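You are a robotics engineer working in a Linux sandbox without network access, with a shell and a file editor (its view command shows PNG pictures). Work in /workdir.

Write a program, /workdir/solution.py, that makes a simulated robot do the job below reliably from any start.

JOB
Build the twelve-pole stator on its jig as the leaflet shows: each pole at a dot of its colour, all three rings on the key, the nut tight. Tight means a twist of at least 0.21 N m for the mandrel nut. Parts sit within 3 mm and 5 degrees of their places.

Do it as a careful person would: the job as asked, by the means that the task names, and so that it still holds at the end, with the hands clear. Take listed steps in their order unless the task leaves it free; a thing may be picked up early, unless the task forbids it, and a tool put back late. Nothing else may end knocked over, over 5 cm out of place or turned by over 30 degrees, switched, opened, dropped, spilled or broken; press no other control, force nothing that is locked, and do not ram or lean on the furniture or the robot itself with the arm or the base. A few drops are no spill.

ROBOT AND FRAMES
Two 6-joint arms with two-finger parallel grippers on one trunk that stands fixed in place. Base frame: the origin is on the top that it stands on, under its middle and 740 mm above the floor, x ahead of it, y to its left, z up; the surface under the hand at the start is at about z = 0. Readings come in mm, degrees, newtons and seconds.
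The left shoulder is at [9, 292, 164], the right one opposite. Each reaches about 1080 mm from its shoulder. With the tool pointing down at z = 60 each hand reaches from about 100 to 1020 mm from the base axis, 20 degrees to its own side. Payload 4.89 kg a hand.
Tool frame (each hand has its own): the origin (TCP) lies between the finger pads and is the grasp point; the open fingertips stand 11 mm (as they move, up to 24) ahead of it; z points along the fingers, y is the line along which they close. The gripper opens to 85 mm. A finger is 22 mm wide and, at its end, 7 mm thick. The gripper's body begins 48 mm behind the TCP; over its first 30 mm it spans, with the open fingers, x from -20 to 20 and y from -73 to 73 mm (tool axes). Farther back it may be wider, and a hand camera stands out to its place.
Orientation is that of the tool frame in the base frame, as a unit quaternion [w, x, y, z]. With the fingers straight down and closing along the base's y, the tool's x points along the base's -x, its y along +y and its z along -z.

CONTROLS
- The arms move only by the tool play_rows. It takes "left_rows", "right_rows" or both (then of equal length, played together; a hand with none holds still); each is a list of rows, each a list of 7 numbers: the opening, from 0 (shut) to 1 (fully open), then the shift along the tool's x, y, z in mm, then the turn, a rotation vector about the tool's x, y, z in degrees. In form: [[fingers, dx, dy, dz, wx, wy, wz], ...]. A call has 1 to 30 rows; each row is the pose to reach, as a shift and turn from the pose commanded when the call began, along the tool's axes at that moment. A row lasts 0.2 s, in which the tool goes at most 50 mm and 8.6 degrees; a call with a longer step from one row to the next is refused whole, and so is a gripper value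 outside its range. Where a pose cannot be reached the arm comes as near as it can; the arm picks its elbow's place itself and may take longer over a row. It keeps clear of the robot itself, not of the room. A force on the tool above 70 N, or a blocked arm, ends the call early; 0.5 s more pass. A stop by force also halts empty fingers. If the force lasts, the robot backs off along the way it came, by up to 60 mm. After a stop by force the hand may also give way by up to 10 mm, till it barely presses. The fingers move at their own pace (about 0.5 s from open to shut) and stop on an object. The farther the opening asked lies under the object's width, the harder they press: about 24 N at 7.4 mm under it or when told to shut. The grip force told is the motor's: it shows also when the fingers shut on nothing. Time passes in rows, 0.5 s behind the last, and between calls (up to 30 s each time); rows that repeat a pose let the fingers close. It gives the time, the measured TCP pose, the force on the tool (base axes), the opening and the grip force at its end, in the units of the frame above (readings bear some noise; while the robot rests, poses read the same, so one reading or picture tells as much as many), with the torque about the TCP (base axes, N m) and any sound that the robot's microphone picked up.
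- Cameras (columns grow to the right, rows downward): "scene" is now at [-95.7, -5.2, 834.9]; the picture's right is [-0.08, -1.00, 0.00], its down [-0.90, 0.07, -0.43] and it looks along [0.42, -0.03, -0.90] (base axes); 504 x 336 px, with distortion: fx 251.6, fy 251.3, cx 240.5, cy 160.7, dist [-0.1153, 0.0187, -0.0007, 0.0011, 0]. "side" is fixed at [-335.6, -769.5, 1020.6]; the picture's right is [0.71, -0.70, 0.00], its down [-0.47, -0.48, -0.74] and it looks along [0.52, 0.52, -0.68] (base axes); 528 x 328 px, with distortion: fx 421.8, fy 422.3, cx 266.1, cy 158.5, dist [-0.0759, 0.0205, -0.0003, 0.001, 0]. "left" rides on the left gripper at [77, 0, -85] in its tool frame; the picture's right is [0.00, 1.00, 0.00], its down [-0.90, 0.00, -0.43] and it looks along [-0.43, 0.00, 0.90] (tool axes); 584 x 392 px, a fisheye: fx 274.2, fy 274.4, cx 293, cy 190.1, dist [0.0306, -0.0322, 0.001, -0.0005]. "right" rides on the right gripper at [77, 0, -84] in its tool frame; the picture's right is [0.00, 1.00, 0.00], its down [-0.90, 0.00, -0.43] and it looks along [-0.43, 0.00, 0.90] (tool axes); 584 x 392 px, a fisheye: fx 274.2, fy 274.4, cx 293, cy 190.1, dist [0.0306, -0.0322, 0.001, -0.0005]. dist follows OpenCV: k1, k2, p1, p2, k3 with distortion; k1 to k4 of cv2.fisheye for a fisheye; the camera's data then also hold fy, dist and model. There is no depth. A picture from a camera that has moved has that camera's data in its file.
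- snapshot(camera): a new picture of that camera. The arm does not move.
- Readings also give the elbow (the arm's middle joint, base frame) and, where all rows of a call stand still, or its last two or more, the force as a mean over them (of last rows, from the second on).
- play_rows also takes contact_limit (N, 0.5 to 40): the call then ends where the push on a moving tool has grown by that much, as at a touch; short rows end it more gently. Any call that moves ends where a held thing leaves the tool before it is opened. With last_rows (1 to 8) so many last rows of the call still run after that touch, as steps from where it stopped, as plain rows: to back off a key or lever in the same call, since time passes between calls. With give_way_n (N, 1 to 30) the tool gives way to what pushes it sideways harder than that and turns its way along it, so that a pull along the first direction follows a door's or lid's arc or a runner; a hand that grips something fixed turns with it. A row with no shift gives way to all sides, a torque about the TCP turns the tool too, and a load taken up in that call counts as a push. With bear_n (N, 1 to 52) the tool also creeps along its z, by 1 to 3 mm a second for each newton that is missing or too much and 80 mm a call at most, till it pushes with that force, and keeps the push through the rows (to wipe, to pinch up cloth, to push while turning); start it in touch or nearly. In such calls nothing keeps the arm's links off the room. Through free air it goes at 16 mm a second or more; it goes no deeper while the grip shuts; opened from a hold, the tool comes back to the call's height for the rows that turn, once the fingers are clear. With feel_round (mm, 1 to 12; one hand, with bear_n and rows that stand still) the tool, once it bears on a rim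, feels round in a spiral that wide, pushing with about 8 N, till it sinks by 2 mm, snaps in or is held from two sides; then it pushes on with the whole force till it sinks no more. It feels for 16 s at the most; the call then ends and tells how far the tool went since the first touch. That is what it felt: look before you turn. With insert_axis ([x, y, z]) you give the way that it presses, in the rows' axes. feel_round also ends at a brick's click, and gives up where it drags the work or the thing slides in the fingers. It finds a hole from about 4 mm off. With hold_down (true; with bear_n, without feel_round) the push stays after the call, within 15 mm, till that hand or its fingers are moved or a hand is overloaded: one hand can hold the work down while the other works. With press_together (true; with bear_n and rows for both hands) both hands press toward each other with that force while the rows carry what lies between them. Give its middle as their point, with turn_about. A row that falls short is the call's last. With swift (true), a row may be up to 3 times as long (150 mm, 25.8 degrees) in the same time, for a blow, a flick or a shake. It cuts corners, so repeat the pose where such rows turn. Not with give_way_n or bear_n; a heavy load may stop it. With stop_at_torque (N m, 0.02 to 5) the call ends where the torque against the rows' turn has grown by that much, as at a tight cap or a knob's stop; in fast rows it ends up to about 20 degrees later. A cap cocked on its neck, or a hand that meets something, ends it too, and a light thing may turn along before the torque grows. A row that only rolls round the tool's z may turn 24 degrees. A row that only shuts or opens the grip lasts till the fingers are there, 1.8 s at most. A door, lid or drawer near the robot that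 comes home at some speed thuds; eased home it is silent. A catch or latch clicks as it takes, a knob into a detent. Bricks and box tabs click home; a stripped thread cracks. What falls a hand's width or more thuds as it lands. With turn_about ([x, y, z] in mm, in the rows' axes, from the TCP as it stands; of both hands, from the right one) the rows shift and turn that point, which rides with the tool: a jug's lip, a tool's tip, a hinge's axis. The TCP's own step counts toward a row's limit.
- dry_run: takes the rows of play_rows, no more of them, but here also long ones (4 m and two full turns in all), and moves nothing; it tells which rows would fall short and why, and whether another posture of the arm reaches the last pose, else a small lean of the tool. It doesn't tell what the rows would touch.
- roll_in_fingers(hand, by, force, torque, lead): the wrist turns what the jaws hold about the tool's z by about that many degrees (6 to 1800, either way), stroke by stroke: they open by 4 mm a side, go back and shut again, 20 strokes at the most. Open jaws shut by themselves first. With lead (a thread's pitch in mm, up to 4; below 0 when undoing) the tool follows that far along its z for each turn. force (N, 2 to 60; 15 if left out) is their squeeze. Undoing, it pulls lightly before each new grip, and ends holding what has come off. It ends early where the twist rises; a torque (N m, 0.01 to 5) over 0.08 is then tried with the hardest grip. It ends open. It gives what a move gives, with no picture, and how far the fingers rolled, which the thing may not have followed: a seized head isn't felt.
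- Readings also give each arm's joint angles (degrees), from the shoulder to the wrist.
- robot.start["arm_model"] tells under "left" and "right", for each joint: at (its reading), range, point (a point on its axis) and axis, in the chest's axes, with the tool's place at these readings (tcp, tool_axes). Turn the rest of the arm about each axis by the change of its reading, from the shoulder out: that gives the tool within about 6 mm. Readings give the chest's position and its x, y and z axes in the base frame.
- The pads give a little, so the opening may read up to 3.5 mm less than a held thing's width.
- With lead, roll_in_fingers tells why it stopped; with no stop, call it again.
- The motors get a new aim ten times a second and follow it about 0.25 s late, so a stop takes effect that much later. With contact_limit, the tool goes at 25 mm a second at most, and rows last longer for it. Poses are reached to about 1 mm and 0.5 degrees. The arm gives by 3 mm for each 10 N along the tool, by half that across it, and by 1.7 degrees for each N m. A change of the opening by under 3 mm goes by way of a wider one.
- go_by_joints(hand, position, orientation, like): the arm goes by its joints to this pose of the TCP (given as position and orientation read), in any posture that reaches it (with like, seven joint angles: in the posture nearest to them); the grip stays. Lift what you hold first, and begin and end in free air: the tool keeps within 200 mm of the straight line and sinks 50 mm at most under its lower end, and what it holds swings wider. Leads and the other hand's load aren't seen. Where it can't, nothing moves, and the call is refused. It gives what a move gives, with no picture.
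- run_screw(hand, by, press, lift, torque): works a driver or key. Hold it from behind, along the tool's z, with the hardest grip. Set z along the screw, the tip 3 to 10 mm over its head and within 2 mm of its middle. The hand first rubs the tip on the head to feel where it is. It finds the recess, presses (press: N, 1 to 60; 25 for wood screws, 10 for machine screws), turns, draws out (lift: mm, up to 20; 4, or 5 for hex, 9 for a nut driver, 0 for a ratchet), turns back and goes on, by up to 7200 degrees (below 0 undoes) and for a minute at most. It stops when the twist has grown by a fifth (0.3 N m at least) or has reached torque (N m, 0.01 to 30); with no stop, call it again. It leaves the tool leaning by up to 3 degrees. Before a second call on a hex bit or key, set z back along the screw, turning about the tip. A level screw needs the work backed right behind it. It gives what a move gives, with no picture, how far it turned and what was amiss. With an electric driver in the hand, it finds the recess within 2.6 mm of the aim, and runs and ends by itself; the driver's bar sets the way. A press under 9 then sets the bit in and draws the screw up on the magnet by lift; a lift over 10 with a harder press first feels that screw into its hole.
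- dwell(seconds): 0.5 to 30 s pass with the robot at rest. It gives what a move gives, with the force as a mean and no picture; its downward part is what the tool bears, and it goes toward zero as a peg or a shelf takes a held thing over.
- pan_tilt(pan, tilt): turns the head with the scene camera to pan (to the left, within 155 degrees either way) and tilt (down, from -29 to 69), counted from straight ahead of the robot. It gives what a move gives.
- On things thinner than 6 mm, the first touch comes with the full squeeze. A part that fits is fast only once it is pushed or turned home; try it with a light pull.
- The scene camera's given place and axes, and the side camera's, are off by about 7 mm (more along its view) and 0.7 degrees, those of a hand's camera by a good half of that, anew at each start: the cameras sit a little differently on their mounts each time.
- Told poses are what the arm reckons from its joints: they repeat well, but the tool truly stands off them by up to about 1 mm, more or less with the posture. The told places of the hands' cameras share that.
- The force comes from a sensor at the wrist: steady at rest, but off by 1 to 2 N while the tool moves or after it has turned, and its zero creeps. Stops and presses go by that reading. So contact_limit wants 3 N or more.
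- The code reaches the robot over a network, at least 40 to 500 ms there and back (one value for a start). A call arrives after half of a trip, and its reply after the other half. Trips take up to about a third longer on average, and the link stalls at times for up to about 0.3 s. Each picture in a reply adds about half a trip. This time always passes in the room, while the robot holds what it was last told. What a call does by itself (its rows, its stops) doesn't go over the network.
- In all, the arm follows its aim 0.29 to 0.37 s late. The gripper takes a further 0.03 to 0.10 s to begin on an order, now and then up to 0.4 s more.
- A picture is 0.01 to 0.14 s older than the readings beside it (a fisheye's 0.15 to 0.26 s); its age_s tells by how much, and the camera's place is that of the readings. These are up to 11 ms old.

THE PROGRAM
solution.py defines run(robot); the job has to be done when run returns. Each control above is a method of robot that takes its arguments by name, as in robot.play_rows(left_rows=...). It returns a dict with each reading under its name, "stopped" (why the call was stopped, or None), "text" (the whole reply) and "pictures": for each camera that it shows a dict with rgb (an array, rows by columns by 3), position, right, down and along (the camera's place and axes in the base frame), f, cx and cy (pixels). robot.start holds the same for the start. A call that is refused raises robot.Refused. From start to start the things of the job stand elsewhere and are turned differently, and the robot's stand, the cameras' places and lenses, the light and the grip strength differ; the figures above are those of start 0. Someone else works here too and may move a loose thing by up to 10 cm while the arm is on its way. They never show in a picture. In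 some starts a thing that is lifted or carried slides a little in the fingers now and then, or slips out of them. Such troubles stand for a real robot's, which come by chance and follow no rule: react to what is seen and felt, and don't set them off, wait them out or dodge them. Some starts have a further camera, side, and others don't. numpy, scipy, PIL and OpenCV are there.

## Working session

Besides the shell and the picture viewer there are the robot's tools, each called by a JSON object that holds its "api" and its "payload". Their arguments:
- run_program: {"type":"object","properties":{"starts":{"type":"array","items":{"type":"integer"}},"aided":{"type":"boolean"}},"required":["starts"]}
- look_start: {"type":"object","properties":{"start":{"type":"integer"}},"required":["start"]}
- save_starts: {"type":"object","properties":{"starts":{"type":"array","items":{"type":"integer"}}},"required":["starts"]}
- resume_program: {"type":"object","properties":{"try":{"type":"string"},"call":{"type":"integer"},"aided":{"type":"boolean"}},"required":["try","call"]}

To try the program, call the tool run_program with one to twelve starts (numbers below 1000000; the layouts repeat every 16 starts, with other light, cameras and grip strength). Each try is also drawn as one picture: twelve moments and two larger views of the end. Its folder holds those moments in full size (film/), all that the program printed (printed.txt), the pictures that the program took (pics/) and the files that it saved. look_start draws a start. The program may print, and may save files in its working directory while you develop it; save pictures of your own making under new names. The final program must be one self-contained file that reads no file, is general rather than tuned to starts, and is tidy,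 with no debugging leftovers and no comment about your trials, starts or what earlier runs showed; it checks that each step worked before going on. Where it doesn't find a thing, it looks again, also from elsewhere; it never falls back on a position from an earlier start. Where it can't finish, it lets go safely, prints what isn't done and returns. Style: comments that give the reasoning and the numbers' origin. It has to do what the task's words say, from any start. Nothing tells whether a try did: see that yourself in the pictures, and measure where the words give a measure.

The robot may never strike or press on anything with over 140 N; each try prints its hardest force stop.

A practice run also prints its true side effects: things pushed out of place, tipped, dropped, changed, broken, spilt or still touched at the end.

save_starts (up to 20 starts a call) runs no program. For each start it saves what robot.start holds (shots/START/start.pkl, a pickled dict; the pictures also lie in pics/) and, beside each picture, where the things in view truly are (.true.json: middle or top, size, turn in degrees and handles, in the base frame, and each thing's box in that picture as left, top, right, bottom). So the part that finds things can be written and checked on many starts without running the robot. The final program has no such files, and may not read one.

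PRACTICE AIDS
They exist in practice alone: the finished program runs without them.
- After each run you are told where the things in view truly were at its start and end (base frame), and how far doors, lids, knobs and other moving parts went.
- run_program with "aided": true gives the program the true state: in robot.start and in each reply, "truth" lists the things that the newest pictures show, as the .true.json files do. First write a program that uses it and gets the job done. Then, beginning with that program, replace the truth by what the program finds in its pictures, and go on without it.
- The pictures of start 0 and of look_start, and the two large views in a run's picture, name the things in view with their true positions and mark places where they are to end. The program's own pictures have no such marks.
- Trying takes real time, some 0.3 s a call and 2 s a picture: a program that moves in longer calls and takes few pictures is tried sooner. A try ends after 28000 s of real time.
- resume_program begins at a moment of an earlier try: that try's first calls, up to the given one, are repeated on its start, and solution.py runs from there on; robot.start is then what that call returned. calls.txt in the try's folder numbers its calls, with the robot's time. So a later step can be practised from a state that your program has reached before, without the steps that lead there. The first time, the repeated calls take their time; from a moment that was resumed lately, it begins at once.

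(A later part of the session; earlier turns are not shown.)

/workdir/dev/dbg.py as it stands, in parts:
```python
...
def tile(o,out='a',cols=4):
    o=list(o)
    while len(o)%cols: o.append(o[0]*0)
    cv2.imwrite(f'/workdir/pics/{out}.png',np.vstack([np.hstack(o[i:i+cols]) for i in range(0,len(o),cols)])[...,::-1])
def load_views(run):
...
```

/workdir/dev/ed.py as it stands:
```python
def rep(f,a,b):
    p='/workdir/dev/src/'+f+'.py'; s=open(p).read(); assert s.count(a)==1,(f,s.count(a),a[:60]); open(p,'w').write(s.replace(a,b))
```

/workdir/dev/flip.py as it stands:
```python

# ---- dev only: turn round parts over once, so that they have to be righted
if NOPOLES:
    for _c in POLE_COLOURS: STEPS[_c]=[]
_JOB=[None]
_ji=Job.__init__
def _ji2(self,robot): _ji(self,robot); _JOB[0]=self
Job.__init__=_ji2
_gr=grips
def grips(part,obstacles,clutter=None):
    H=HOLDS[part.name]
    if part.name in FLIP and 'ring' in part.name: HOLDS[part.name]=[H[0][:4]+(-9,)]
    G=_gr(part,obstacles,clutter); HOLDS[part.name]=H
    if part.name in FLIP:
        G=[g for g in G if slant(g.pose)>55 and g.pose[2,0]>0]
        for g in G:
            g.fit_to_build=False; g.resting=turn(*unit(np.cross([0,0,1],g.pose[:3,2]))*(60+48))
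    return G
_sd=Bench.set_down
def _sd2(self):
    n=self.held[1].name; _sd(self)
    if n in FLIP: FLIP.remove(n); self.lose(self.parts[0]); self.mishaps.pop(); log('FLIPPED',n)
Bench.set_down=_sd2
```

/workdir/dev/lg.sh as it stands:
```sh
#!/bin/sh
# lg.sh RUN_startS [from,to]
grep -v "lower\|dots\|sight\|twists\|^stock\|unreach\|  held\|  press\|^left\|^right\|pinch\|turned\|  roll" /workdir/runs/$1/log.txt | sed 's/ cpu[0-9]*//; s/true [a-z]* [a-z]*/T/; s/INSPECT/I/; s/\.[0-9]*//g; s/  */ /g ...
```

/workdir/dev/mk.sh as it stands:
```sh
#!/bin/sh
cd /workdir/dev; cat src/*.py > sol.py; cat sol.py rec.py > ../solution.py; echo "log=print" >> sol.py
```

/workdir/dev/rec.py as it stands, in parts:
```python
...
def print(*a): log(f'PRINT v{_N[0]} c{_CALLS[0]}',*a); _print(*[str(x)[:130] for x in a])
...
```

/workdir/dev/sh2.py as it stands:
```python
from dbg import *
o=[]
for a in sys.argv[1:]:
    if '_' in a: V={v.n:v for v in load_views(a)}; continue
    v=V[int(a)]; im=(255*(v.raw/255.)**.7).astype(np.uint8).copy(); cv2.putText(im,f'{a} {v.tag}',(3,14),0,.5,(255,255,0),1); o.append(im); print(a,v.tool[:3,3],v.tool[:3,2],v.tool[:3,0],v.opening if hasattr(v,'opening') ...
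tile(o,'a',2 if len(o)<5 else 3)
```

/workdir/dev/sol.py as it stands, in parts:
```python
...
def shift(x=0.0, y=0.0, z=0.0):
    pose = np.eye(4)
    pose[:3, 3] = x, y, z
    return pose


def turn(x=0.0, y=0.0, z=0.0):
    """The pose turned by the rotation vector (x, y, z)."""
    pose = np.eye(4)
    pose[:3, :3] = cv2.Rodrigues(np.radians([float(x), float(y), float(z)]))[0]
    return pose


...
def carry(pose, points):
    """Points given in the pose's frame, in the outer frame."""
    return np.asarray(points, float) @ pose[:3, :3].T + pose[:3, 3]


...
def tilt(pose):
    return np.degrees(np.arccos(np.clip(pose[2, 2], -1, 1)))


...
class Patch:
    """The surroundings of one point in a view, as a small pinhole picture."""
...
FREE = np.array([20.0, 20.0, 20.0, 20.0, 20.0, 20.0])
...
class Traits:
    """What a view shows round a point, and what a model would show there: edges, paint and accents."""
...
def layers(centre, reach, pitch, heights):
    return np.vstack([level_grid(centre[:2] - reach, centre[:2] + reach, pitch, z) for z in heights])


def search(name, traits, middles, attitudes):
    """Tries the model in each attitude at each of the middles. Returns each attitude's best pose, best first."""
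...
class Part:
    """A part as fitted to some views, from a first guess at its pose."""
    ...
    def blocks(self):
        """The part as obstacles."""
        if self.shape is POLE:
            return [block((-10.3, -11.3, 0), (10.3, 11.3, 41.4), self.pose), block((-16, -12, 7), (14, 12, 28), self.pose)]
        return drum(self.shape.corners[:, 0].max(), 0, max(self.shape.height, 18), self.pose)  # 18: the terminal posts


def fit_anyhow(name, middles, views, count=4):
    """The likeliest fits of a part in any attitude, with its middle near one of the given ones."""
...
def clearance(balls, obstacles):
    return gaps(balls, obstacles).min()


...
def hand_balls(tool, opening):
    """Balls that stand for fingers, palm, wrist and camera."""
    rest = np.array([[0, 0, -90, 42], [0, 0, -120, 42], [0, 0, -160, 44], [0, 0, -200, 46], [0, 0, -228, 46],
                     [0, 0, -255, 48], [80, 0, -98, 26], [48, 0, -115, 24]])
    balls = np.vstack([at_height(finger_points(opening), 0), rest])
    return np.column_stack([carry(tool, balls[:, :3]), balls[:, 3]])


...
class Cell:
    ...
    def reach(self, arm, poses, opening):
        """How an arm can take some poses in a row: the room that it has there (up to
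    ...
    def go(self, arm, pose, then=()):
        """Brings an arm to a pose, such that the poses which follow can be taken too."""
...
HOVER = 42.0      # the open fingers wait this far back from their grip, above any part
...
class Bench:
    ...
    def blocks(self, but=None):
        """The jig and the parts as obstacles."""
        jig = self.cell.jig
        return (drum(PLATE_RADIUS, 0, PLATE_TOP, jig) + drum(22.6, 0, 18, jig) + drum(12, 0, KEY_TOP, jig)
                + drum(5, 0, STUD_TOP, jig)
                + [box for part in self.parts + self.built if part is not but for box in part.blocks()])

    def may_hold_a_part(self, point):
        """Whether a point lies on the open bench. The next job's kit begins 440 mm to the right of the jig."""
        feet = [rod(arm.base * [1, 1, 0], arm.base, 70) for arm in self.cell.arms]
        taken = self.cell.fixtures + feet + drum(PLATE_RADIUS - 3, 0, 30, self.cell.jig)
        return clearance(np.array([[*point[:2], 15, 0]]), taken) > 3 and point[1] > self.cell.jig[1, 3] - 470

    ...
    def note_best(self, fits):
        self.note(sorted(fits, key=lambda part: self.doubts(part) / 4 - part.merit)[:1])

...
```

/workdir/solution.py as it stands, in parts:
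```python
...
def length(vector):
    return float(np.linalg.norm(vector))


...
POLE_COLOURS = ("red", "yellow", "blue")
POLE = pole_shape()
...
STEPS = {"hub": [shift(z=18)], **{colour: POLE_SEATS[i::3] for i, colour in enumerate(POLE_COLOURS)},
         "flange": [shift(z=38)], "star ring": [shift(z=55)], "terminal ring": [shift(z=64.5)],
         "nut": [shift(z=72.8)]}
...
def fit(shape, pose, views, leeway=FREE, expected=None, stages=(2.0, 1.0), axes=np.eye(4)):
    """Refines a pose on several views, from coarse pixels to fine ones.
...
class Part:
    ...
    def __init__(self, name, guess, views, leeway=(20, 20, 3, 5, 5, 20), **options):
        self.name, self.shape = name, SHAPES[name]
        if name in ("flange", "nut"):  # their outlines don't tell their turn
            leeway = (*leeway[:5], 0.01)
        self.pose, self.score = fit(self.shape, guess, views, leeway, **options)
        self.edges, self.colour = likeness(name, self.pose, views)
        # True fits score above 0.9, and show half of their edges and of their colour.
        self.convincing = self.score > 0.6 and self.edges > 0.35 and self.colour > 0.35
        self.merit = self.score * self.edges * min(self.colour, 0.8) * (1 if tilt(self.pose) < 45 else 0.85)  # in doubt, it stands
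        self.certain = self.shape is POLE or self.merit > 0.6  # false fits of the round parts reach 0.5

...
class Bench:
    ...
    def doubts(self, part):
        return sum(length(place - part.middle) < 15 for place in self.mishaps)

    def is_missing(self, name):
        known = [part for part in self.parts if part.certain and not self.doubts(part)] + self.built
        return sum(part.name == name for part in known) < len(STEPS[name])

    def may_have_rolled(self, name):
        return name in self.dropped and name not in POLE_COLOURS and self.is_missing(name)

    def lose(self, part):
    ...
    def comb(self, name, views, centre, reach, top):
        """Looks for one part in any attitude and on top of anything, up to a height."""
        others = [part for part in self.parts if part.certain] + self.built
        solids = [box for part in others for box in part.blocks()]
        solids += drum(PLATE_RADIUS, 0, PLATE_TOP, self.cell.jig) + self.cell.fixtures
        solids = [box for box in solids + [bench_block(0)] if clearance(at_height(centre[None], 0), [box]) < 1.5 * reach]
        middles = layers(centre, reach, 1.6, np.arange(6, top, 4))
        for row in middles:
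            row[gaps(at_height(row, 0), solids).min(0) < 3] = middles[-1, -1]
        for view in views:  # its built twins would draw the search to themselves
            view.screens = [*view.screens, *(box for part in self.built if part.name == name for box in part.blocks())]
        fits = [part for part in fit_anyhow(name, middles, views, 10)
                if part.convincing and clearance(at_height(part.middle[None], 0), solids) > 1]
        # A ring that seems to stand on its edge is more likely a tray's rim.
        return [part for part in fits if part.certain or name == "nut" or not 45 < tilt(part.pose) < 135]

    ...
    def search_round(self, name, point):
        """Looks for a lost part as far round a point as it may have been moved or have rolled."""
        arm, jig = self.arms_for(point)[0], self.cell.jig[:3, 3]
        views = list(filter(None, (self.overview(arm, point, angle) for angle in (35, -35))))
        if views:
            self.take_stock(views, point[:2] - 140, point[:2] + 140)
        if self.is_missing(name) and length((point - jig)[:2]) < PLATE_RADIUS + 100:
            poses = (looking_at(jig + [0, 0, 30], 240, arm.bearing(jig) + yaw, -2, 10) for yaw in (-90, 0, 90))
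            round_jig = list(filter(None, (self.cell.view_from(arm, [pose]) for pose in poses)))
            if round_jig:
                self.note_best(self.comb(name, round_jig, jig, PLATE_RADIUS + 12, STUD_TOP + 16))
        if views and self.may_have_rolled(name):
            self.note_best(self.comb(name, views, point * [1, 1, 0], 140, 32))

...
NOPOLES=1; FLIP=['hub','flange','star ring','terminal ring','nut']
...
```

View /workdir/pics/a.png

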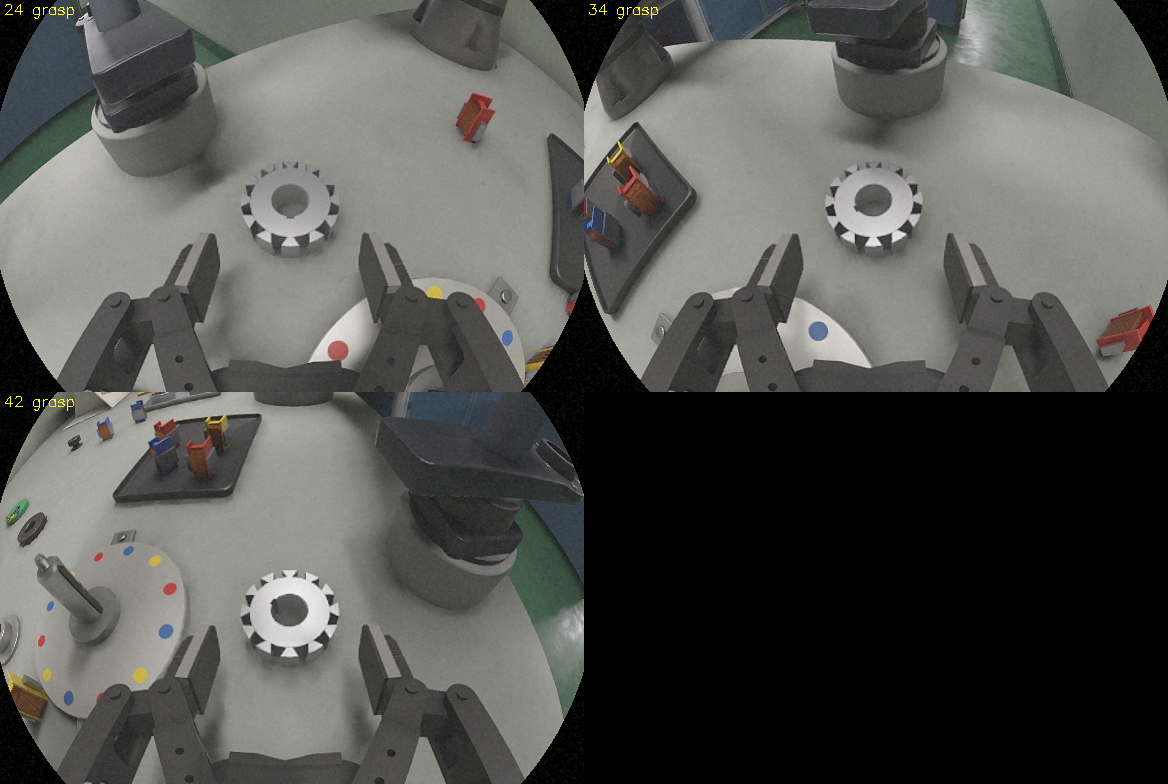

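```bash
cd /workdir/dev; export OMP_NUM_THREADS=1
cat > e4.py <<'E'
from ed import rep
rep('f_arm','np.linspace(0, 1, 4), np.linspace(0, 1, 3), np.linspace(0, 1, 4))))','np.linspace(0, 1, 4), repeat=3)))')
rep('i_bench','''HOVER = 42.0      # the open fingers wait this far back from their grip, above any part
''','')
rep('h_grips','''

def slant(tool):
    return 180.0 - tilt(tool)
''','''HOVER = 42.0     # the open fingers wait this far back from their grip, above any part


def slant(tool):
    return 180.0 - tilt(tool)


def way_in(tool):
    return [tool @ shift(z=-back) for back in (HOVER, HOVER / 2, 0)]


def has_free_way(tool, opening, obstacles):
    """Whether the hand, from the knuckles back, stays well clear on its way to a grip and away."""
    balls = hand_balls(np.eye(4), opening)
    balls = balls[balls[:, 2] < -18]
    swept = np.vstack([np.column_stack([carry(pose, balls[:, :3]), balls[:, 3]]) for pose in way_in(tool)])
    return clearance(swept, obstacles) > 8
''')
rep('i_bench','''        for grip in sorted(grips(part, self.cell.fixtures + self.blocks(but=part), clutter), key=failures):
            tool = part.pose @ grip.pose
            for arm in arms:
                if self.cell.reach(arm, [tool @ shift(z=-back) for back in (HOVER, HOVER / 2, 0)], grip.opening):
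''','''        others = self.blocks(but=part)
        for grip in sorted(grips(part, self.cell.fixtures + others, clutter), key=failures):
            tool = part.pose @ grip.pose
            for arm in arms if slant(tool) < 20 or has_free_way(tool, grip.opening, others) else ():
                if self.cell.reach(arm, way_in(tool), grip.opening):
''')
rep('i_bench','''                tool = part.pose @ grip.pose
                arm.asked_opening = grip.opening
                try:
                    self.cell.go(arm, tool @ shift(z=-HOVER), [tool @ shift(z=-HOVER / 2), tool])
''','''                way, arm.asked_opening = way_in(part.pose @ grip.pose), grip.opening
                try:
                    self.cell.go(arm, way[0], way[1:])
''')
rep('i_bench','''                if not reach or reach[0] < room or clearance(hand_balls(tool, grip.opening), obstacles) < 8:''','''                if not reach or reach[0] < room or not has_free_way(tool, grip.opening, obstacles):''')
rep('i_bench','''            self.note_best(part for part in fits if self.may_hold_a_part(part.middle))''','''            self.note_best(part for part in fits if part.merit > 0.45 and self.may_hold_a_part(part.middle))''')
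E
python3 e4.py; sh mk.sh; sed -n '/^def fit(/,/^def /p' src/c_view.py | head -40;  sed -n '/^def contour/,/^def fit(/p' src/c_view.py | head -60; grep -n "^def \|^class " src/c_view.py; grep -h "^comb.*'hub'" ../runs/021*/log.txt | cut -c1-75
```

```text
def fit(shape, pose, views, leeway=FREE, expected=None, stages=(2.0, 1.0), axes=np.eye(4)):
    """Refines a pose on several views, from coarse pixels to fine ones.

    leeway holds how far the pose may differ from the expected one (standard
    deviations along and about the axes, which are given in the part's frame).
    Returns the pose and its score: the mean gain of the cells with edges.
    """
    to_middle = shift(*shape.middle)
    expected = pose if expected is None else expected
    both = np.kron(np.eye(2), axes[:3, :3])
    stiffness = both @ np.diag(np.asarray(leeway, float) ** -2) @ both.T
    for coarseness in stages:
        patches = [patch_round(shape, pose, view, coarseness) for view in views]
        for _ in range(10):
            gains, hessians, slopes = zip(*(compare(shape, pose, patch, 0.7 + 0.3 / coarseness) for patch in patches))
            pull = stiffness @ difference(pose @ to_middle, expected @ to_middle)
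            step = np.linalg.solve(sum(hessians) + stiffness, sum(slopes) + pull)
            pose = pose @ to_middle @ nudge(step) @ inverse(to_middle)
            if length(step[:3]) < 0.03 * coarseness and length(step[3:]) < 0.1 * coarseness:
                break
    gains = np.concatenate(gains)
    return pose, float(gains.sum() / (len(gains) + 3))


7:def fingertip(opening):
13:def gripper_boxes(opening):
25:def balanced(rgb):
37:def colour_maps(rgb):
45:def level_grid(low, high, pitch, z):
51:class View:
109:class Patch:
134:def cells(picture):
140:def grow(mask, pixels):
144:def compare(shape, pose, patch, blur):
210:def patch_round(shape, pose, view, coarseness=1.0):
222:def fit(shape, pose, views, leeway=FREE, expected=None, stages=(2.0, 1.0), axes=np.eye(4)):
comb v30 [('hub', array([133.,  38.,  11.]), 8, 0.95, 'true slotted hub [13
comb v40 [('hub', array([133.,  37.,  11.]), 5, 0.94, 'true slotted hub [13
comb v58 [('hub', array([473., 593.,  45.]), 45, 0.22, 'true yellow pole [3
comb v82 [('hub', array([415., 588.,  39.]), 27, 0.21, 'true yellow pole [3
comb v95 [('hub', array([483., 627.,  16.]), 37, 0.29, 'true yellow pole [3
comb v141 [('hub', array([ -45., -358.,   23.]), 44, 0.36, 'true yellow pol
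comb v155 [('hub', array([695., 578.,  45.]), 38, 0.27, 'true yellow pole [
comb v40 [('hub', array([ 677., -294.,   41.]), 137, 0.15, 'true terminal r
comb v54 [('hub', array([578., 573.,  23.]), 45, 0.28, 'true yellow pole [3
comb v66 [('hub', array([567., 563.,  28.]), 42, 0.21, 'true yellow pole [3
comb v86 [('hub', array([ 686., -289.,   32.]), 138, 0.19, 'true terminal r
comb v108 [('hub', array([ 671., -303.,   43.]), 42, 0.19, 'true terminal r
comb v118 [('hub', array([ 651., -300.,   70.]), 140, 0.17, 'true terminal 
comb v128 [('hub', array([ 649., -311.,   65.]), 42, 0.19, 'true terminal r
comb v138 [('hub', array([ 658., -359.,   57.]), 136, 0.19, 'true terminal 
comb v166 [('hub', array([ 675., -298.,   40.]), 137, 0.19, 'true terminal 
comb v200 [('hub', array([ 645., -310.,   69.]), 42, 0.2, 'true terminal ri
```

```bash
cd /workdir/dev; export OMP_NUM_THREADS=1; cat > q7.py <<'E'
import sol
from dbg import *
o=[]
for run,ns in(('021_start5',(25,26)),('021_start13',(25,26)),('021_start10',(43,44))):
    V={v.n:v for v in load_views(run)}; vs=[V[n] for n in ns]
    t=[t for t in vs[0].truth if 'hub' in t['name']][0]; m=np.array(t['centre']); print(run,m,t['yaw'],t['tilt'])
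    tr=[Traits(v,m,170,1.3) for v in vs]; L=layers(m,100,1.6,[26,30])
    A=[turn(z=a)@turn(y=90)@turn(z=r) for a in range(0,180,10) for r in(0,15)]
    for g in search('hub',tr,L,A)[:2]:
        p=Part('hub',g,vs,FREE); print(p.middle,round(tilt(p.pose)),np.array([p.score,p.edges,p.merit]))
    for p in fit_anyhow('hub',layers(m,100,1.6,np.arange(6,32,4)),vs,3): print(' any',p.middle,round(tilt(p.pose)),np.array([p.score,p.edges,p.merit]))
E
python3 q7.py
```

```text
021_start5 [433.  69.  29.] -5.0 90
[351.95 149.77   1.75] 104 [0.44 0.32 0.1 ]
[350.31 148.29  -6.47] 103 [0.41 0.26 0.07]
 any [338.25 135.28  20.19] 86 [0.68 0.36 0.17]
 any [341.85 134.82  33.13] 95 [0.7  0.41 0.19]
 any [358.24 145.67  19.23] 111 [0.58 0.45 0.18]
 any [337.86  66.6   36.58] 11 [0.34 0.13 0.03]
 any [343.51  67.21  45.51] 166 [0.38 0.11 0.03]
021_start13 [377.  -9.  29.] -15.0 90
[456.28  66.92  81.36] 96 [0.45 0.21 0.07]
[451.42  64.76  96.81] 95 [0.48 0.2  0.07]
 any [480.38 -39.47   8.3 ] 56 [0.55 0.24 0.09]
 any [482.74 -39.77  14.98] 136 [0.77 0.11 0.06]
 any [461.17 -91.61 -16.12] 72 [1.71 1.11 1.29]
 any [ 379.27 -112.63  -11.14] 10 [0.86 0.23 0.16]
 any [ 378.29 -107.61    0.28] 163 [0.61 0.22 0.09]
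021_start10 [273. 177.  29.] -98.0 90
[285.68 260.11  32.31] 88 [0.54 0.42 0.15]
[284.84 262.28  34.26] 89 [0.56 0.4  0.15]
 any [344.08 150.09  22.27] 84 [0.49 0.36 0.12]
 any [345.01 153.63  20.14] 91 [0.63 0.44 0.19]
 any [272.4  256.42  -0.74] 109 [0.39 0.4  0.11]
 any [271.83 109.17  35.05] 11 [0.34 0.13 0.04]
 any [271.99 103.68  16.  ] 140 [0.3  0.11 0.02]
```

```bash
cd /workdir/dev; cat > e5.py <<'E'
from ed import rep
rep('e_parts','''        self.pose, self.score = fit(self.shape, guess, views, leeway, **options)
''','''        if name == "hub" and tilt(guess) > 90:  # its two faces look alike
            guess = guess @ shift(z=self.shape.height) @ turn(x=180)
        self.pose, self.score = fit(self.shape, guess, views, leeway, **options)
''')
E
python3 e5.py; sh mk.sh; (echo; echo "NOPOLES=1; FLIP=['flange','star ring','terminal ring','nut']"; cat flip.py) >> ../solution.py
```

```text
(no output)
```

{"api": "run_program", "payload": {"starts": [5,10,13], "aided": true}}

```text
start 5: the program ran to its end; ended at 938 s after 478 calls; force stops 0; side effects: none; picture: runs/022_start5/film.png
truly, at the start (base frame, mm): slotted hub middle [449.0, 155.0, 10.0], turned -5.0 degrees; red pole middle [387.0, -217.0, 21.0], turned 61.0 degrees; yellow pole middle [242.0, 366.0, 21.0], turned -130.0 degrees; blue pole middle [154.0, 111.0, 21.0], turned 77.0 degrees; red pole middle [257.0, -243.0, 25.0], turned -130.0 degrees; yellow pole middle [307.0, 143.0, 25.0], turned 180.0 degrees; blue pole middle [367.0, -330.0, 21.0], turned -124.0 degrees; red pole middle [337.0, 63.0, 21.0], turned 20.0 degrees; yellow pole middle [321.0, 190.0, 25.0], turned 103.0 degrees; blue pole middle [276.0, -425.0, 21.0], turned 139.0 degrees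; red pole middle [261.0, 247.0, 25.0], turned 13.0 degrees; yellow pole middle [247.0, -305.0, 25.0], turned 146.0 degrees; blue pole middle [307.0, -203.0, 25.0], turned 180.0 degrees; locking flange middle [410.0, 260.0, 9.0], turned -72.0 degrees; star ring middle [370.0, -75.0, 5.0], turned -10.0 degrees; terminal ring middle [456.0, -300.0, 9.0], turned 7.0 degrees
truly, at the end (base frame, mm): slotted hub middle [275.0, -30.0, 28.0], turned 90.0 degrees; red pole middle [387.0, -217.0, 21.0], turned 61.0 degrees; yellow pole middle [242.0, 366.0, 21.0], turned -130.0 degrees; blue pole middle [154.0, 111.0, 21.0], turned 77.0 degrees; red pole middle [257.0, -243.0, 25.0], turned -130.0 degrees; yellow pole middle [307.0, 143.0, 25.0], turned 180.0 degrees; blue pole middle [367.0, -330.0, 21.0], turned -124.0 degrees; red pole middle [337.0, 63.0, 21.0], turned 20.0 degrees; yellow pole middle [321.0, 190.0, 25.0], turned 103.0 degrees; blue pole middle [276.0, -425.0, 21.0], turned 139.0 degrees; red pole middle [261.0, 247.0, 25.0], turned 13.0 degrees; yellow pole middle [247.0, -305.0, 25.0], turned 146.0 degrees; blue pole middle [307.0, -203.0, 25.0], turned 180.0 degrees; locking flange middle [275.0, -30.0, 47.0], turned 90.0 degrees; star ring middle [275.0, -30.0, 60.0], turned 90.0 degrees; terminal ring middle [468.0, -406.0, 5.0], turned 157.0 degrees
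Stopped: the terminal ring part is nowhere in sight.
Not built in: 1 x terminal ring, 1 x nut

start 10: the program ran to its end; ended at 955 s after 459 calls; force stops 0; side effects: none; picture: runs/022_start10/film.png
truly, at the start (base frame, mm): slotted hub middle [133.0, 37.0, 10.0], turned -128.0 degrees; red pole middle [257.0, -232.0, 25.0], turned 154.0 degrees; yellow pole middle [364.0, 340.0, 25.0], turned -163.0 degrees; blue pole middle [317.0, 261.0, 25.0], turned -163.0 degrees; red pole middle [199.0, -145.0, 25.0], turned 167.0 degrees; yellow pole middle [337.0, 86.0, 21.0], turned 53.0 degrees; blue pole middle [356.0, -417.0, 21.0], turned 85.0 degrees; red pole middle [357.0, 157.0, 21.0], turned 2.0 degrees; yellow pole middle [382.0, 281.0, 25.0], turned -163.0 degrees; blue pole middle [417.0, -370.0, 21.0], turned -170.0 degrees; red pole middle [173.0, 219.0, 21.0], turned 131.0 degrees; yellow pole middle [185.0, -206.0, 25.0], turned 167.0 degrees; blue pole middle [249.0, -175.0, 25.0], turned 139.0 degrees; locking flange middle [420.0, 29.0, 9.0], turned 7.0 degrees; star ring middle [459.0, -133.0, 5.0], turned -55.0 degrees; terminal ring middle [559.0, -204.0, 9.0], turned 24.0 degrees
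truly, at the end (base frame, mm): slotted hub middle [275.0, 20.0, 28.0], turned 90.0 degrees; red pole middle [257.0, -232.0, 25.0], turned 154.0 degrees; yellow pole middle [364.0, 340.0, 25.0], turned -163.0 degrees; blue pole middle [317.0, 261.0, 25.0], turned -163.0 degrees; red pole middle [199.0, -145.0, 25.0], turned 167.0 degrees; yellow pole middle [337.0, 86.0, 21.0], turned 53.0 degrees; blue pole middle [356.0, -417.0, 21.0], turned 85.0 degrees; red pole middle [357.0, 157.0, 21.0], turned 2.0 degrees; yellow pole middle [382.0, 281.0, 25.0], turned -163.0 degrees; blue pole middle [417.0, -370.0, 21.0], turned -170.0 degrees; red pole middle [173.0, 219.0, 21.0], turned 131.0 degrees; yellow pole middle [185.0, -206.0, 25.0], turned 167.0 degrees; blue pole middle [249.0, -175.0, 25.0], turned 139.0 degrees; locking flange middle [275.0, 20.0, 47.0], turned 90.0 degrees; star ring middle [275.0, 20.0, 60.0], turned 90.0 degrees; terminal ring middle [468.0, -213.0, 5.0], turned 24.0 degrees
Stopped: the terminal ring part is nowhere in sight.
Not built in: 1 x terminal ring, 1 x nut

start 13: the program ran to its end; ended at 1147 s after 528 calls; force stops 0; side effects: none; picture: runs/022_start13/film.png
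truly, at the start (base frame, mm): slotted hub middle [372.0, 79.0, 10.0], turned -75.0 degrees; red pole middle [280.0, -224.0, 25.0], turned -155.0 degrees; yellow pole middle [348.0, 328.0, 21.0], turned 78.0 degrees; blue pole middle [210.0, 254.0, 25.0], turned -108.0 degrees; red pole middle [104.0, -160.0, 21.0], turned 139.0 degrees; yellow pole middle [286.0, 180.0, 25.0], turned -4.0 degrees; blue pole middle [2.0, -230.0, 21.0], turned 110.0 degrees; red pole middle [190.0, 140.0, 25.0], turned 92.0 degrees; yellow pole middle [258.0, 247.0, 25.0], turned 178.0 degrees; blue pole middle [255.0, -317.0, 25.0], turned 108.0 degrees; red pole middle [105.0, 192.0, 21.0], turned 147.0 degrees; yellow pole middle [180.0, -211.0, 25.0], turned 143.0 degrees; blue pole middle [283.0, -130.0, 21.0], turned -17.0 degrees; locking flange middle [97.0, -2.0, 9.0], turned -178.0 degrees; star ring middle [380.0, -110.0, 5.0], turned -104.0 degrees; terminal ring middle [364.0, -216.0, 9.0], turned 88.0 degrees
truly, at the end (base frame, mm): slotted hub middle [225.0, -30.0, 28.0], turned 90.0 degrees; red pole middle [280.0, -224.0, 25.0], turned -155.0 degrees; yellow pole middle [348.0, 328.0, 21.0], turned 78.0 degrees; blue pole middle [210.0, 254.0, 25.0], turned -108.0 degrees; red pole middle [104.0, -160.0, 21.0], turned 139.0 degrees; yellow pole middle [286.0, 180.0, 25.0], turned -4.0 degrees; blue pole middle [2.0, -230.0, 21.0], turned 110.0 degrees; red pole middle [190.0, 140.0, 25.0], turned 92.0 degrees; yellow pole middle [258.0, 247.0, 25.0], turned 178.0 degrees; blue pole middle [255.0, -317.0, 25.0], turned 108.0 degrees; red pole middle [105.0, 192.0, 21.0], turned 147.0 degrees; yellow pole middle [180.0, -211.0, 25.0], turned 143.0 degrees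; blue pole middle [283.0, -130.0, 21.0], turned -17.0 degrees; locking flange middle [225.0, -30.0, 47.0], turned 90.0 degrees; star ring middle [225.0, -30.0, 60.0], turned 90.0 degrees; terminal ring middle [383.0, -351.0, 5.0], turned 157.0 degrees
Stopped: the terminal ring part is nowhere in sight.
Not built in: 1 x terminal ring, 1 x nut
```

```bash
cd /workdir/dev; export OMP_NUM_THREADS=1; sh lg.sh 022_start10 | tail -12; cat > q6.py <<'E'
from dbg import *
o=[]
for run in('022_start5','022_start10','022_start13'):
    V=load_views(run); i=[i for i,v in enumerate(V) if v.tag=='search_round'][-2:]
    vs=[V[k] for k in i]; t=[t for v in vs for t in v.truth if 'term' in t['name']][0]; m=np.array(t['centre']); print(run,i,m,t['tilt'])
    for v in vs:
        p=Patch(v,m,300,110/300); im=(255*(np.clip(p.rgb,0,255)/255)**.7).astype(np.uint8); o.append(im)
    for p in fit_anyhow('terminal ring',layers(m,60,1.6,np.arange(6,32,4)),vs,2): print(' any',p.middle,round(tilt(p.pose)),np.array([p.score,p.edges,p.colour,p.merit]))
tile(o,cols=3)
E
python3 q6.py
```

```text
 set down [ 419 -220 29]
I v50 right star ring [ 423 -201 4] 94 0 T [424, -201, 5] y4 t0
 grasp [-0 -0 22] slant 0 0 54 65 True
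I v55 right terminal ring [ 558 -204 4 ] 114 0 T [559, -204, 9] y24 t0
 grasp [-9 0 20] slant 60 60 56 68 False
 set down [ 480 -240 28]
FLIPPED terminal ring
comb v58 [('blue', ([ 417, -371, 20]), 2, 0, 'T [417, -370, 21] y-170 t0')]
comb v68 [('yellow', ([363, 340, 25]), 1, 0, 'T [364, 340, 25] y-163 t0')]
comb v78 [('yellow', ([381, 281, 25]), 0, 0, 'T [382, 281, 25] y-163 t0')]
PRINT v78 Not built in: 1 x terminal ring, 1 x nut
END 656
022_start5 [59, 60] [ 468. -406.    5.] 169
 any [ 468.45 -406.69    9.98] 168 [1.59 0.82 0.95 0.89]
 any [ 468.47 -406.63    9.93] 168 [1.5  0.82 0.95 0.83]
 any [ 468.39 -406.59   10.39] 13 [1.53 0.67 0.03 0.03]
 any [ 468.52 -406.66    9.54] 168 [1.49 0.8  0.95 0.81]
022_start10 [56, 57] [ 468. -213.    5.] 169
 any [ 467.55 -211.58    8.42] 169 [1.44 0.78 0.96 0.77]
 any [ 467.49 -211.68    8.81] 168 [1.44 0.79 0.95 0.77]
 any [ 467.61 -211.54    8.04] 11 [1.31 0.65 0.03 0.03]
 any [ 467.5  -211.64    8.91] 168 [1.44 0.78 0.95 0.76]
022_start13 [69, 70] [ 383. -351.    5.] 169
 any [ 382.94 -351.86    9.29] 167 [1.46 0.73 0.95 0.73]
 any [ 382.95 -351.83    9.52] 168 [1.4  0.74 0.95 0.71]
 any [ 382.93 -353.03    8.26] 24 [1.02 0.59 0.03 0.02]
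 any [ 382.94 -351.91    9.  ] 168 [1.47 0.73 0.95 0.73]
```

View /workdir/pics/a.png

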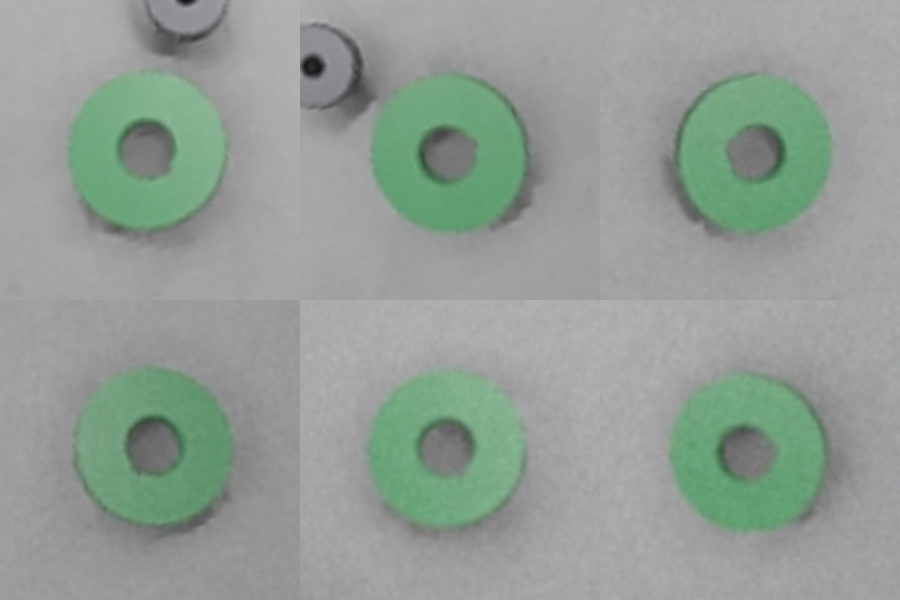

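```bash
cd /workdir/dev; for s in 5 10 13; do grep "^stock" ../runs/022_start$s/log.txt | tail -1 | tr ';' '\n' | grep "flan\|hub\|nut\|star\|term" | tr '\n' ';'; echo; done; cat > e6.py <<'E'
from ed import rep
rep('i_bench','''    def is_missing(self, name):
        known = [part for part in self.parts if part.certain and not self.doubts(part)] + self.built
        return sum(part.name == name for part in known) < len(STEPS[name])

    def may_have_rolled(self, name):
        return name in self.dropped and name not in POLE_COLOURS and self.is_missing(name)
''','''    def missing(self, name):
        """How many parts of a name aren't known for sure. Below zero, one was taken for what it isn't."""
        known = [part for part in self.parts if part.certain and not self.doubts(part)] + self.built
        return len(STEPS[name]) - sum(part.name == name for part in known)

    def may_have_rolled(self, name):
        return name in self.dropped and name not in POLE_COLOURS and self.missing(name) > 0
''')
rep('i_bench','if self.is_missing(name) and length(','if self.missing(name) > 0 and length(')
rep('i_bench','''        others = [part for part in self.parts if part.certain] + self.built
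        solids = [box for part in others for box in part.blocks()]
''','''        others = [part for part in self.parts if part.shape is POLE or part.certain and self.missing(part.name) >= 0]
        solids = [box for part in others + self.built for box in part.blocks()]
''')
E
python3 e6.py; sh mk.sh; (echo; echo "NOPOLES=1; FLIP=['terminal ring','nut']"; cat flip.py) >> ../solution.py
```

```text
 flan 468,-406 t7 m0.6; nut 413,-416 t3 m1.2; flan -87,-381 t11 m0.2;
 flan 466,-210 t11 m0.6; nut 510,-393 t0 m1.2; flan -6,440 t6 m0.3;
 flan 383,-353 t7 m0.6; nut 463,-221 t3 m1.1;
```

{"api": "run_program", "payload": {"starts": [5,10,13], "aided": true}}

```text
start 5: the program ran to its end; ended at 1213 s after 556 calls; force stops 0; side effects: none; picture: runs/023_start5/film.png
truly, at the start (base frame, mm): slotted hub middle [449.0, 155.0, 10.0], turned -5.0 degrees; red pole middle [387.0, -217.0, 21.0], turned 61.0 degrees; yellow pole middle [242.0, 366.0, 21.0], turned -130.0 degrees; blue pole middle [154.0, 111.0, 21.0], turned 77.0 degrees; red pole middle [257.0, -243.0, 25.0], turned -130.0 degrees; yellow pole middle [307.0, 143.0, 25.0], turned 180.0 degrees; blue pole middle [367.0, -330.0, 21.0], turned -124.0 degrees; red pole middle [337.0, 63.0, 21.0], turned 20.0 degrees; yellow pole middle [321.0, 190.0, 25.0], turned 103.0 degrees; blue pole middle [276.0, -425.0, 21.0], turned 139.0 degrees; red pole middle [261.0, 247.0, 25.0], turned 13.0 degrees; yellow pole middle [247.0, -305.0, 25.0], turned 146.0 degrees; blue pole middle [307.0, -203.0, 25.0], turned 180.0 degrees; locking flange middle [410.0, 260.0, 9.0], turned -72.0 degrees; star ring middle [370.0, -75.0, 5.0], turned -10.0 degrees; terminal ring middle [456.0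, -300.0, 9.0], turned 7.0 degrees
truly, at the end (base frame, mm): slotted hub middle [275.0, -30.0, 28.0], turned 90.0 degrees; red pole middle [387.0, -217.0, 21.0], turned 61.0 degrees; yellow pole middle [242.0, 366.0, 21.0], turned -130.0 degrees; blue pole middle [154.0, 111.0, 21.0], turned 77.0 degrees; red pole middle [261.0, -251.0, 25.0], turned -147.0 degrees; yellow pole middle [307.0, 143.0, 25.0], turned 180.0 degrees; blue pole middle [367.0, -330.0, 21.0], turned -124.0 degrees; red pole middle [337.0, 63.0, 21.0], turned 20.0 degrees; yellow pole middle [321.0, 190.0, 25.0], turned 103.0 degrees; blue pole middle [276.0, -425.0, 21.0], turned 139.0 degrees; red pole middle [261.0, 247.0, 25.0], turned 13.0 degrees; yellow pole middle [247.0, -305.0, 25.0], turned 147.0 degrees; blue pole middle [307.0, -203.0, 25.0], turned -180.0 degrees; locking flange middle [275.0, -30.0, 47.0], turned 90.0 degrees; star ring middle [275.0, -30.0, 59.0], turned 90.0 degrees; terminal ring middle [275.0, -30.0, 73.0], turned 90.0 degrees
flange: it has slid in the fingers
flange: stopped in row 9 (left hand): the held thing left the tool
The stator is built and its nut is tight.

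start 10: the program ran to its end; ended at 5019 s after 2599 calls; force stops 0; side effects: none; picture: runs/023_start10/film.png
truly, at the start (base frame, mm): slotted hub middle [133.0, 37.0, 10.0], turned -128.0 degrees; red pole middle [257.0, -232.0, 25.0], turned 154.0 degrees; yellow pole middle [364.0, 340.0, 25.0], turned -163.0 degrees; blue pole middle [317.0, 261.0, 25.0], turned -163.0 degrees; red pole middle [199.0, -145.0, 25.0], turned 167.0 degrees; yellow pole middle [337.0, 86.0, 21.0], turned 53.0 degrees; blue pole middle [356.0, -417.0, 21.0], turned 85.0 degrees; red pole middle [357.0, 157.0, 21.0], turned 2.0 degrees; yellow pole middle [382.0, 281.0, 25.0], turned -163.0 degrees; blue pole middle [417.0, -370.0, 21.0], turned -170.0 degrees; red pole middle [173.0, 219.0, 21.0], turned 131.0 degrees; yellow pole middle [185.0, -206.0, 25.0], turned 167.0 degrees; blue pole middle [249.0, -175.0, 25.0], turned 139.0 degrees; locking flange middle [420.0, 29.0, 9.0], turned 7.0 degrees; star ring middle [459.0, -133.0, 5.0], turned -55.0 degrees; terminal ring middle [559.0, -204.0, 9.0], turned 24.0 degrees
truly, at the end (base frame, mm): slotted hub middle [107.0, -14.0, 10.0], turned -130.0 degrees; red pole middle [257.0, -232.0, 25.0], turned 154.0 degrees; yellow pole middle [364.0, 340.0, 25.0], turned -163.0 degrees; blue pole middle [317.0, 261.0, 25.0], turned -163.0 degrees; red pole middle [199.0, -145.0, 25.0], turned 167.0 degrees; yellow pole middle [337.0, 86.0, 21.0], turned 53.0 degrees; blue pole middle [356.0, -417.0, 21.0], turned 85.0 degrees; red pole middle [357.0, 157.0, 21.0], turned 2.0 degrees; yellow pole middle [382.0, 281.0, 25.0], turned -163.0 degrees; blue pole middle [417.0, -370.0, 21.0],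 turned -170.0 degrees; red pole middle [173.0, 219.0, 21.0], turned 131.0 degrees; yellow pole middle [185.0, -206.0, 25.0], turned 167.0 degrees; blue pole middle [249.0, -175.0, 25.0], turned 139.0 degrees; locking flange middle [420.0, 29.0, 9.0], turned 7.0 degrees; star ring middle [459.0, -133.0, 5.0], turned -55.0 degrees; terminal ring middle [559.0, -204.0, 9.0], turned 24.0 degrees
hub: it is not where it was
hub: its seat is out of reach
Stopped: there is no place to set a part down.
Not built in: 1 x hub, 1 x flange, 1 x star ring, 1 x terminal ring, 1 x nut

start 13: the program ran to its end; ended at 1411 s after 609 calls; force stops 0; side effects: none; picture: runs/023_start13/film.png
truly, at the start (base frame, mm): slotted hub middle [372.0, 79.0, 10.0], turned -75.0 degrees; red pole middle [280.0, -224.0, 25.0], turned -155.0 degrees; yellow pole middle [348.0, 328.0, 21.0], turned 78.0 degrees; blue pole middle [210.0, 254.0, 25.0], turned -108.0 degrees; red pole middle [104.0, -160.0, 21.0], turned 139.0 degrees; yellow pole middle [286.0, 180.0, 25.0], turned -4.0 degrees; blue pole middle [2.0, -230.0, 21.0], turned 110.0 degrees; red pole middle [190.0, 140.0, 25.0], turned 92.0 degrees; yellow pole middle [258.0, 247.0, 25.0], turned 178.0 degrees; blue pole middle [255.0, -317.0, 25.0], turned 108.0 degrees; red pole middle [105.0, 192.0, 21.0], turned 147.0 degrees; yellow pole middle [180.0, -211.0, 25.0], turned 143.0 degrees; blue pole middle [283.0, -130.0, 21.0], turned -17.0 degrees; locking flange middle [97.0, -2.0, 9.0], turned -178.0 degrees; star ring middle [380.0, -110.0, 5.0], turned -104.0 degrees; terminal ring middle [364.0, -216.0, 9.0], turned 88.0 degrees
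truly, at the end (base frame, mm): slotted hub middle [225.0, -30.0, 28.0], turned 90.0 degrees; red pole middle [280.0, -224.0, 25.0], turned -155.0 degrees; yellow pole middle [348.0, 328.0, 21.0], turned 78.0 degrees; blue pole middle [210.0, 254.0, 25.0], turned -108.0 degrees; red pole middle [104.0, -160.0, 21.0], turned 139.0 degrees; yellow pole middle [286.0, 180.0, 25.0], turned -4.0 degrees; blue pole middle [2.0, -230.0, 21.0], turned 110.0 degrees; red pole middle [190.0, 140.0, 25.0], turned 92.0 degrees; yellow pole middle [258.0, 247.0, 25.0], turned 178.0 degrees; blue pole middle [255.0, -317.0, 25.0], turned 108.0 degrees; red pole middle [105.0, 192.0, 21.0], turned 147.0 degrees; yellow pole middle [180.0, -211.0, 25.0], turned 143.0 degrees; blue pole middle [283.0, -130.0, 21.0], turned -17.0 degrees; locking flange middle [225.0, -30.0, 47.0], turned 89.0 degrees; star ring middle [225.0, -30.0, 59.0], turned 90.0 degrees; terminal ring middle [225.0, -30.0, 73.0], turned 90.0 degrees
flange: stopped in row 9 (left hand): the held thing left the tool
terminal ring: it has moved
The stator is built and its nut is tight.
```

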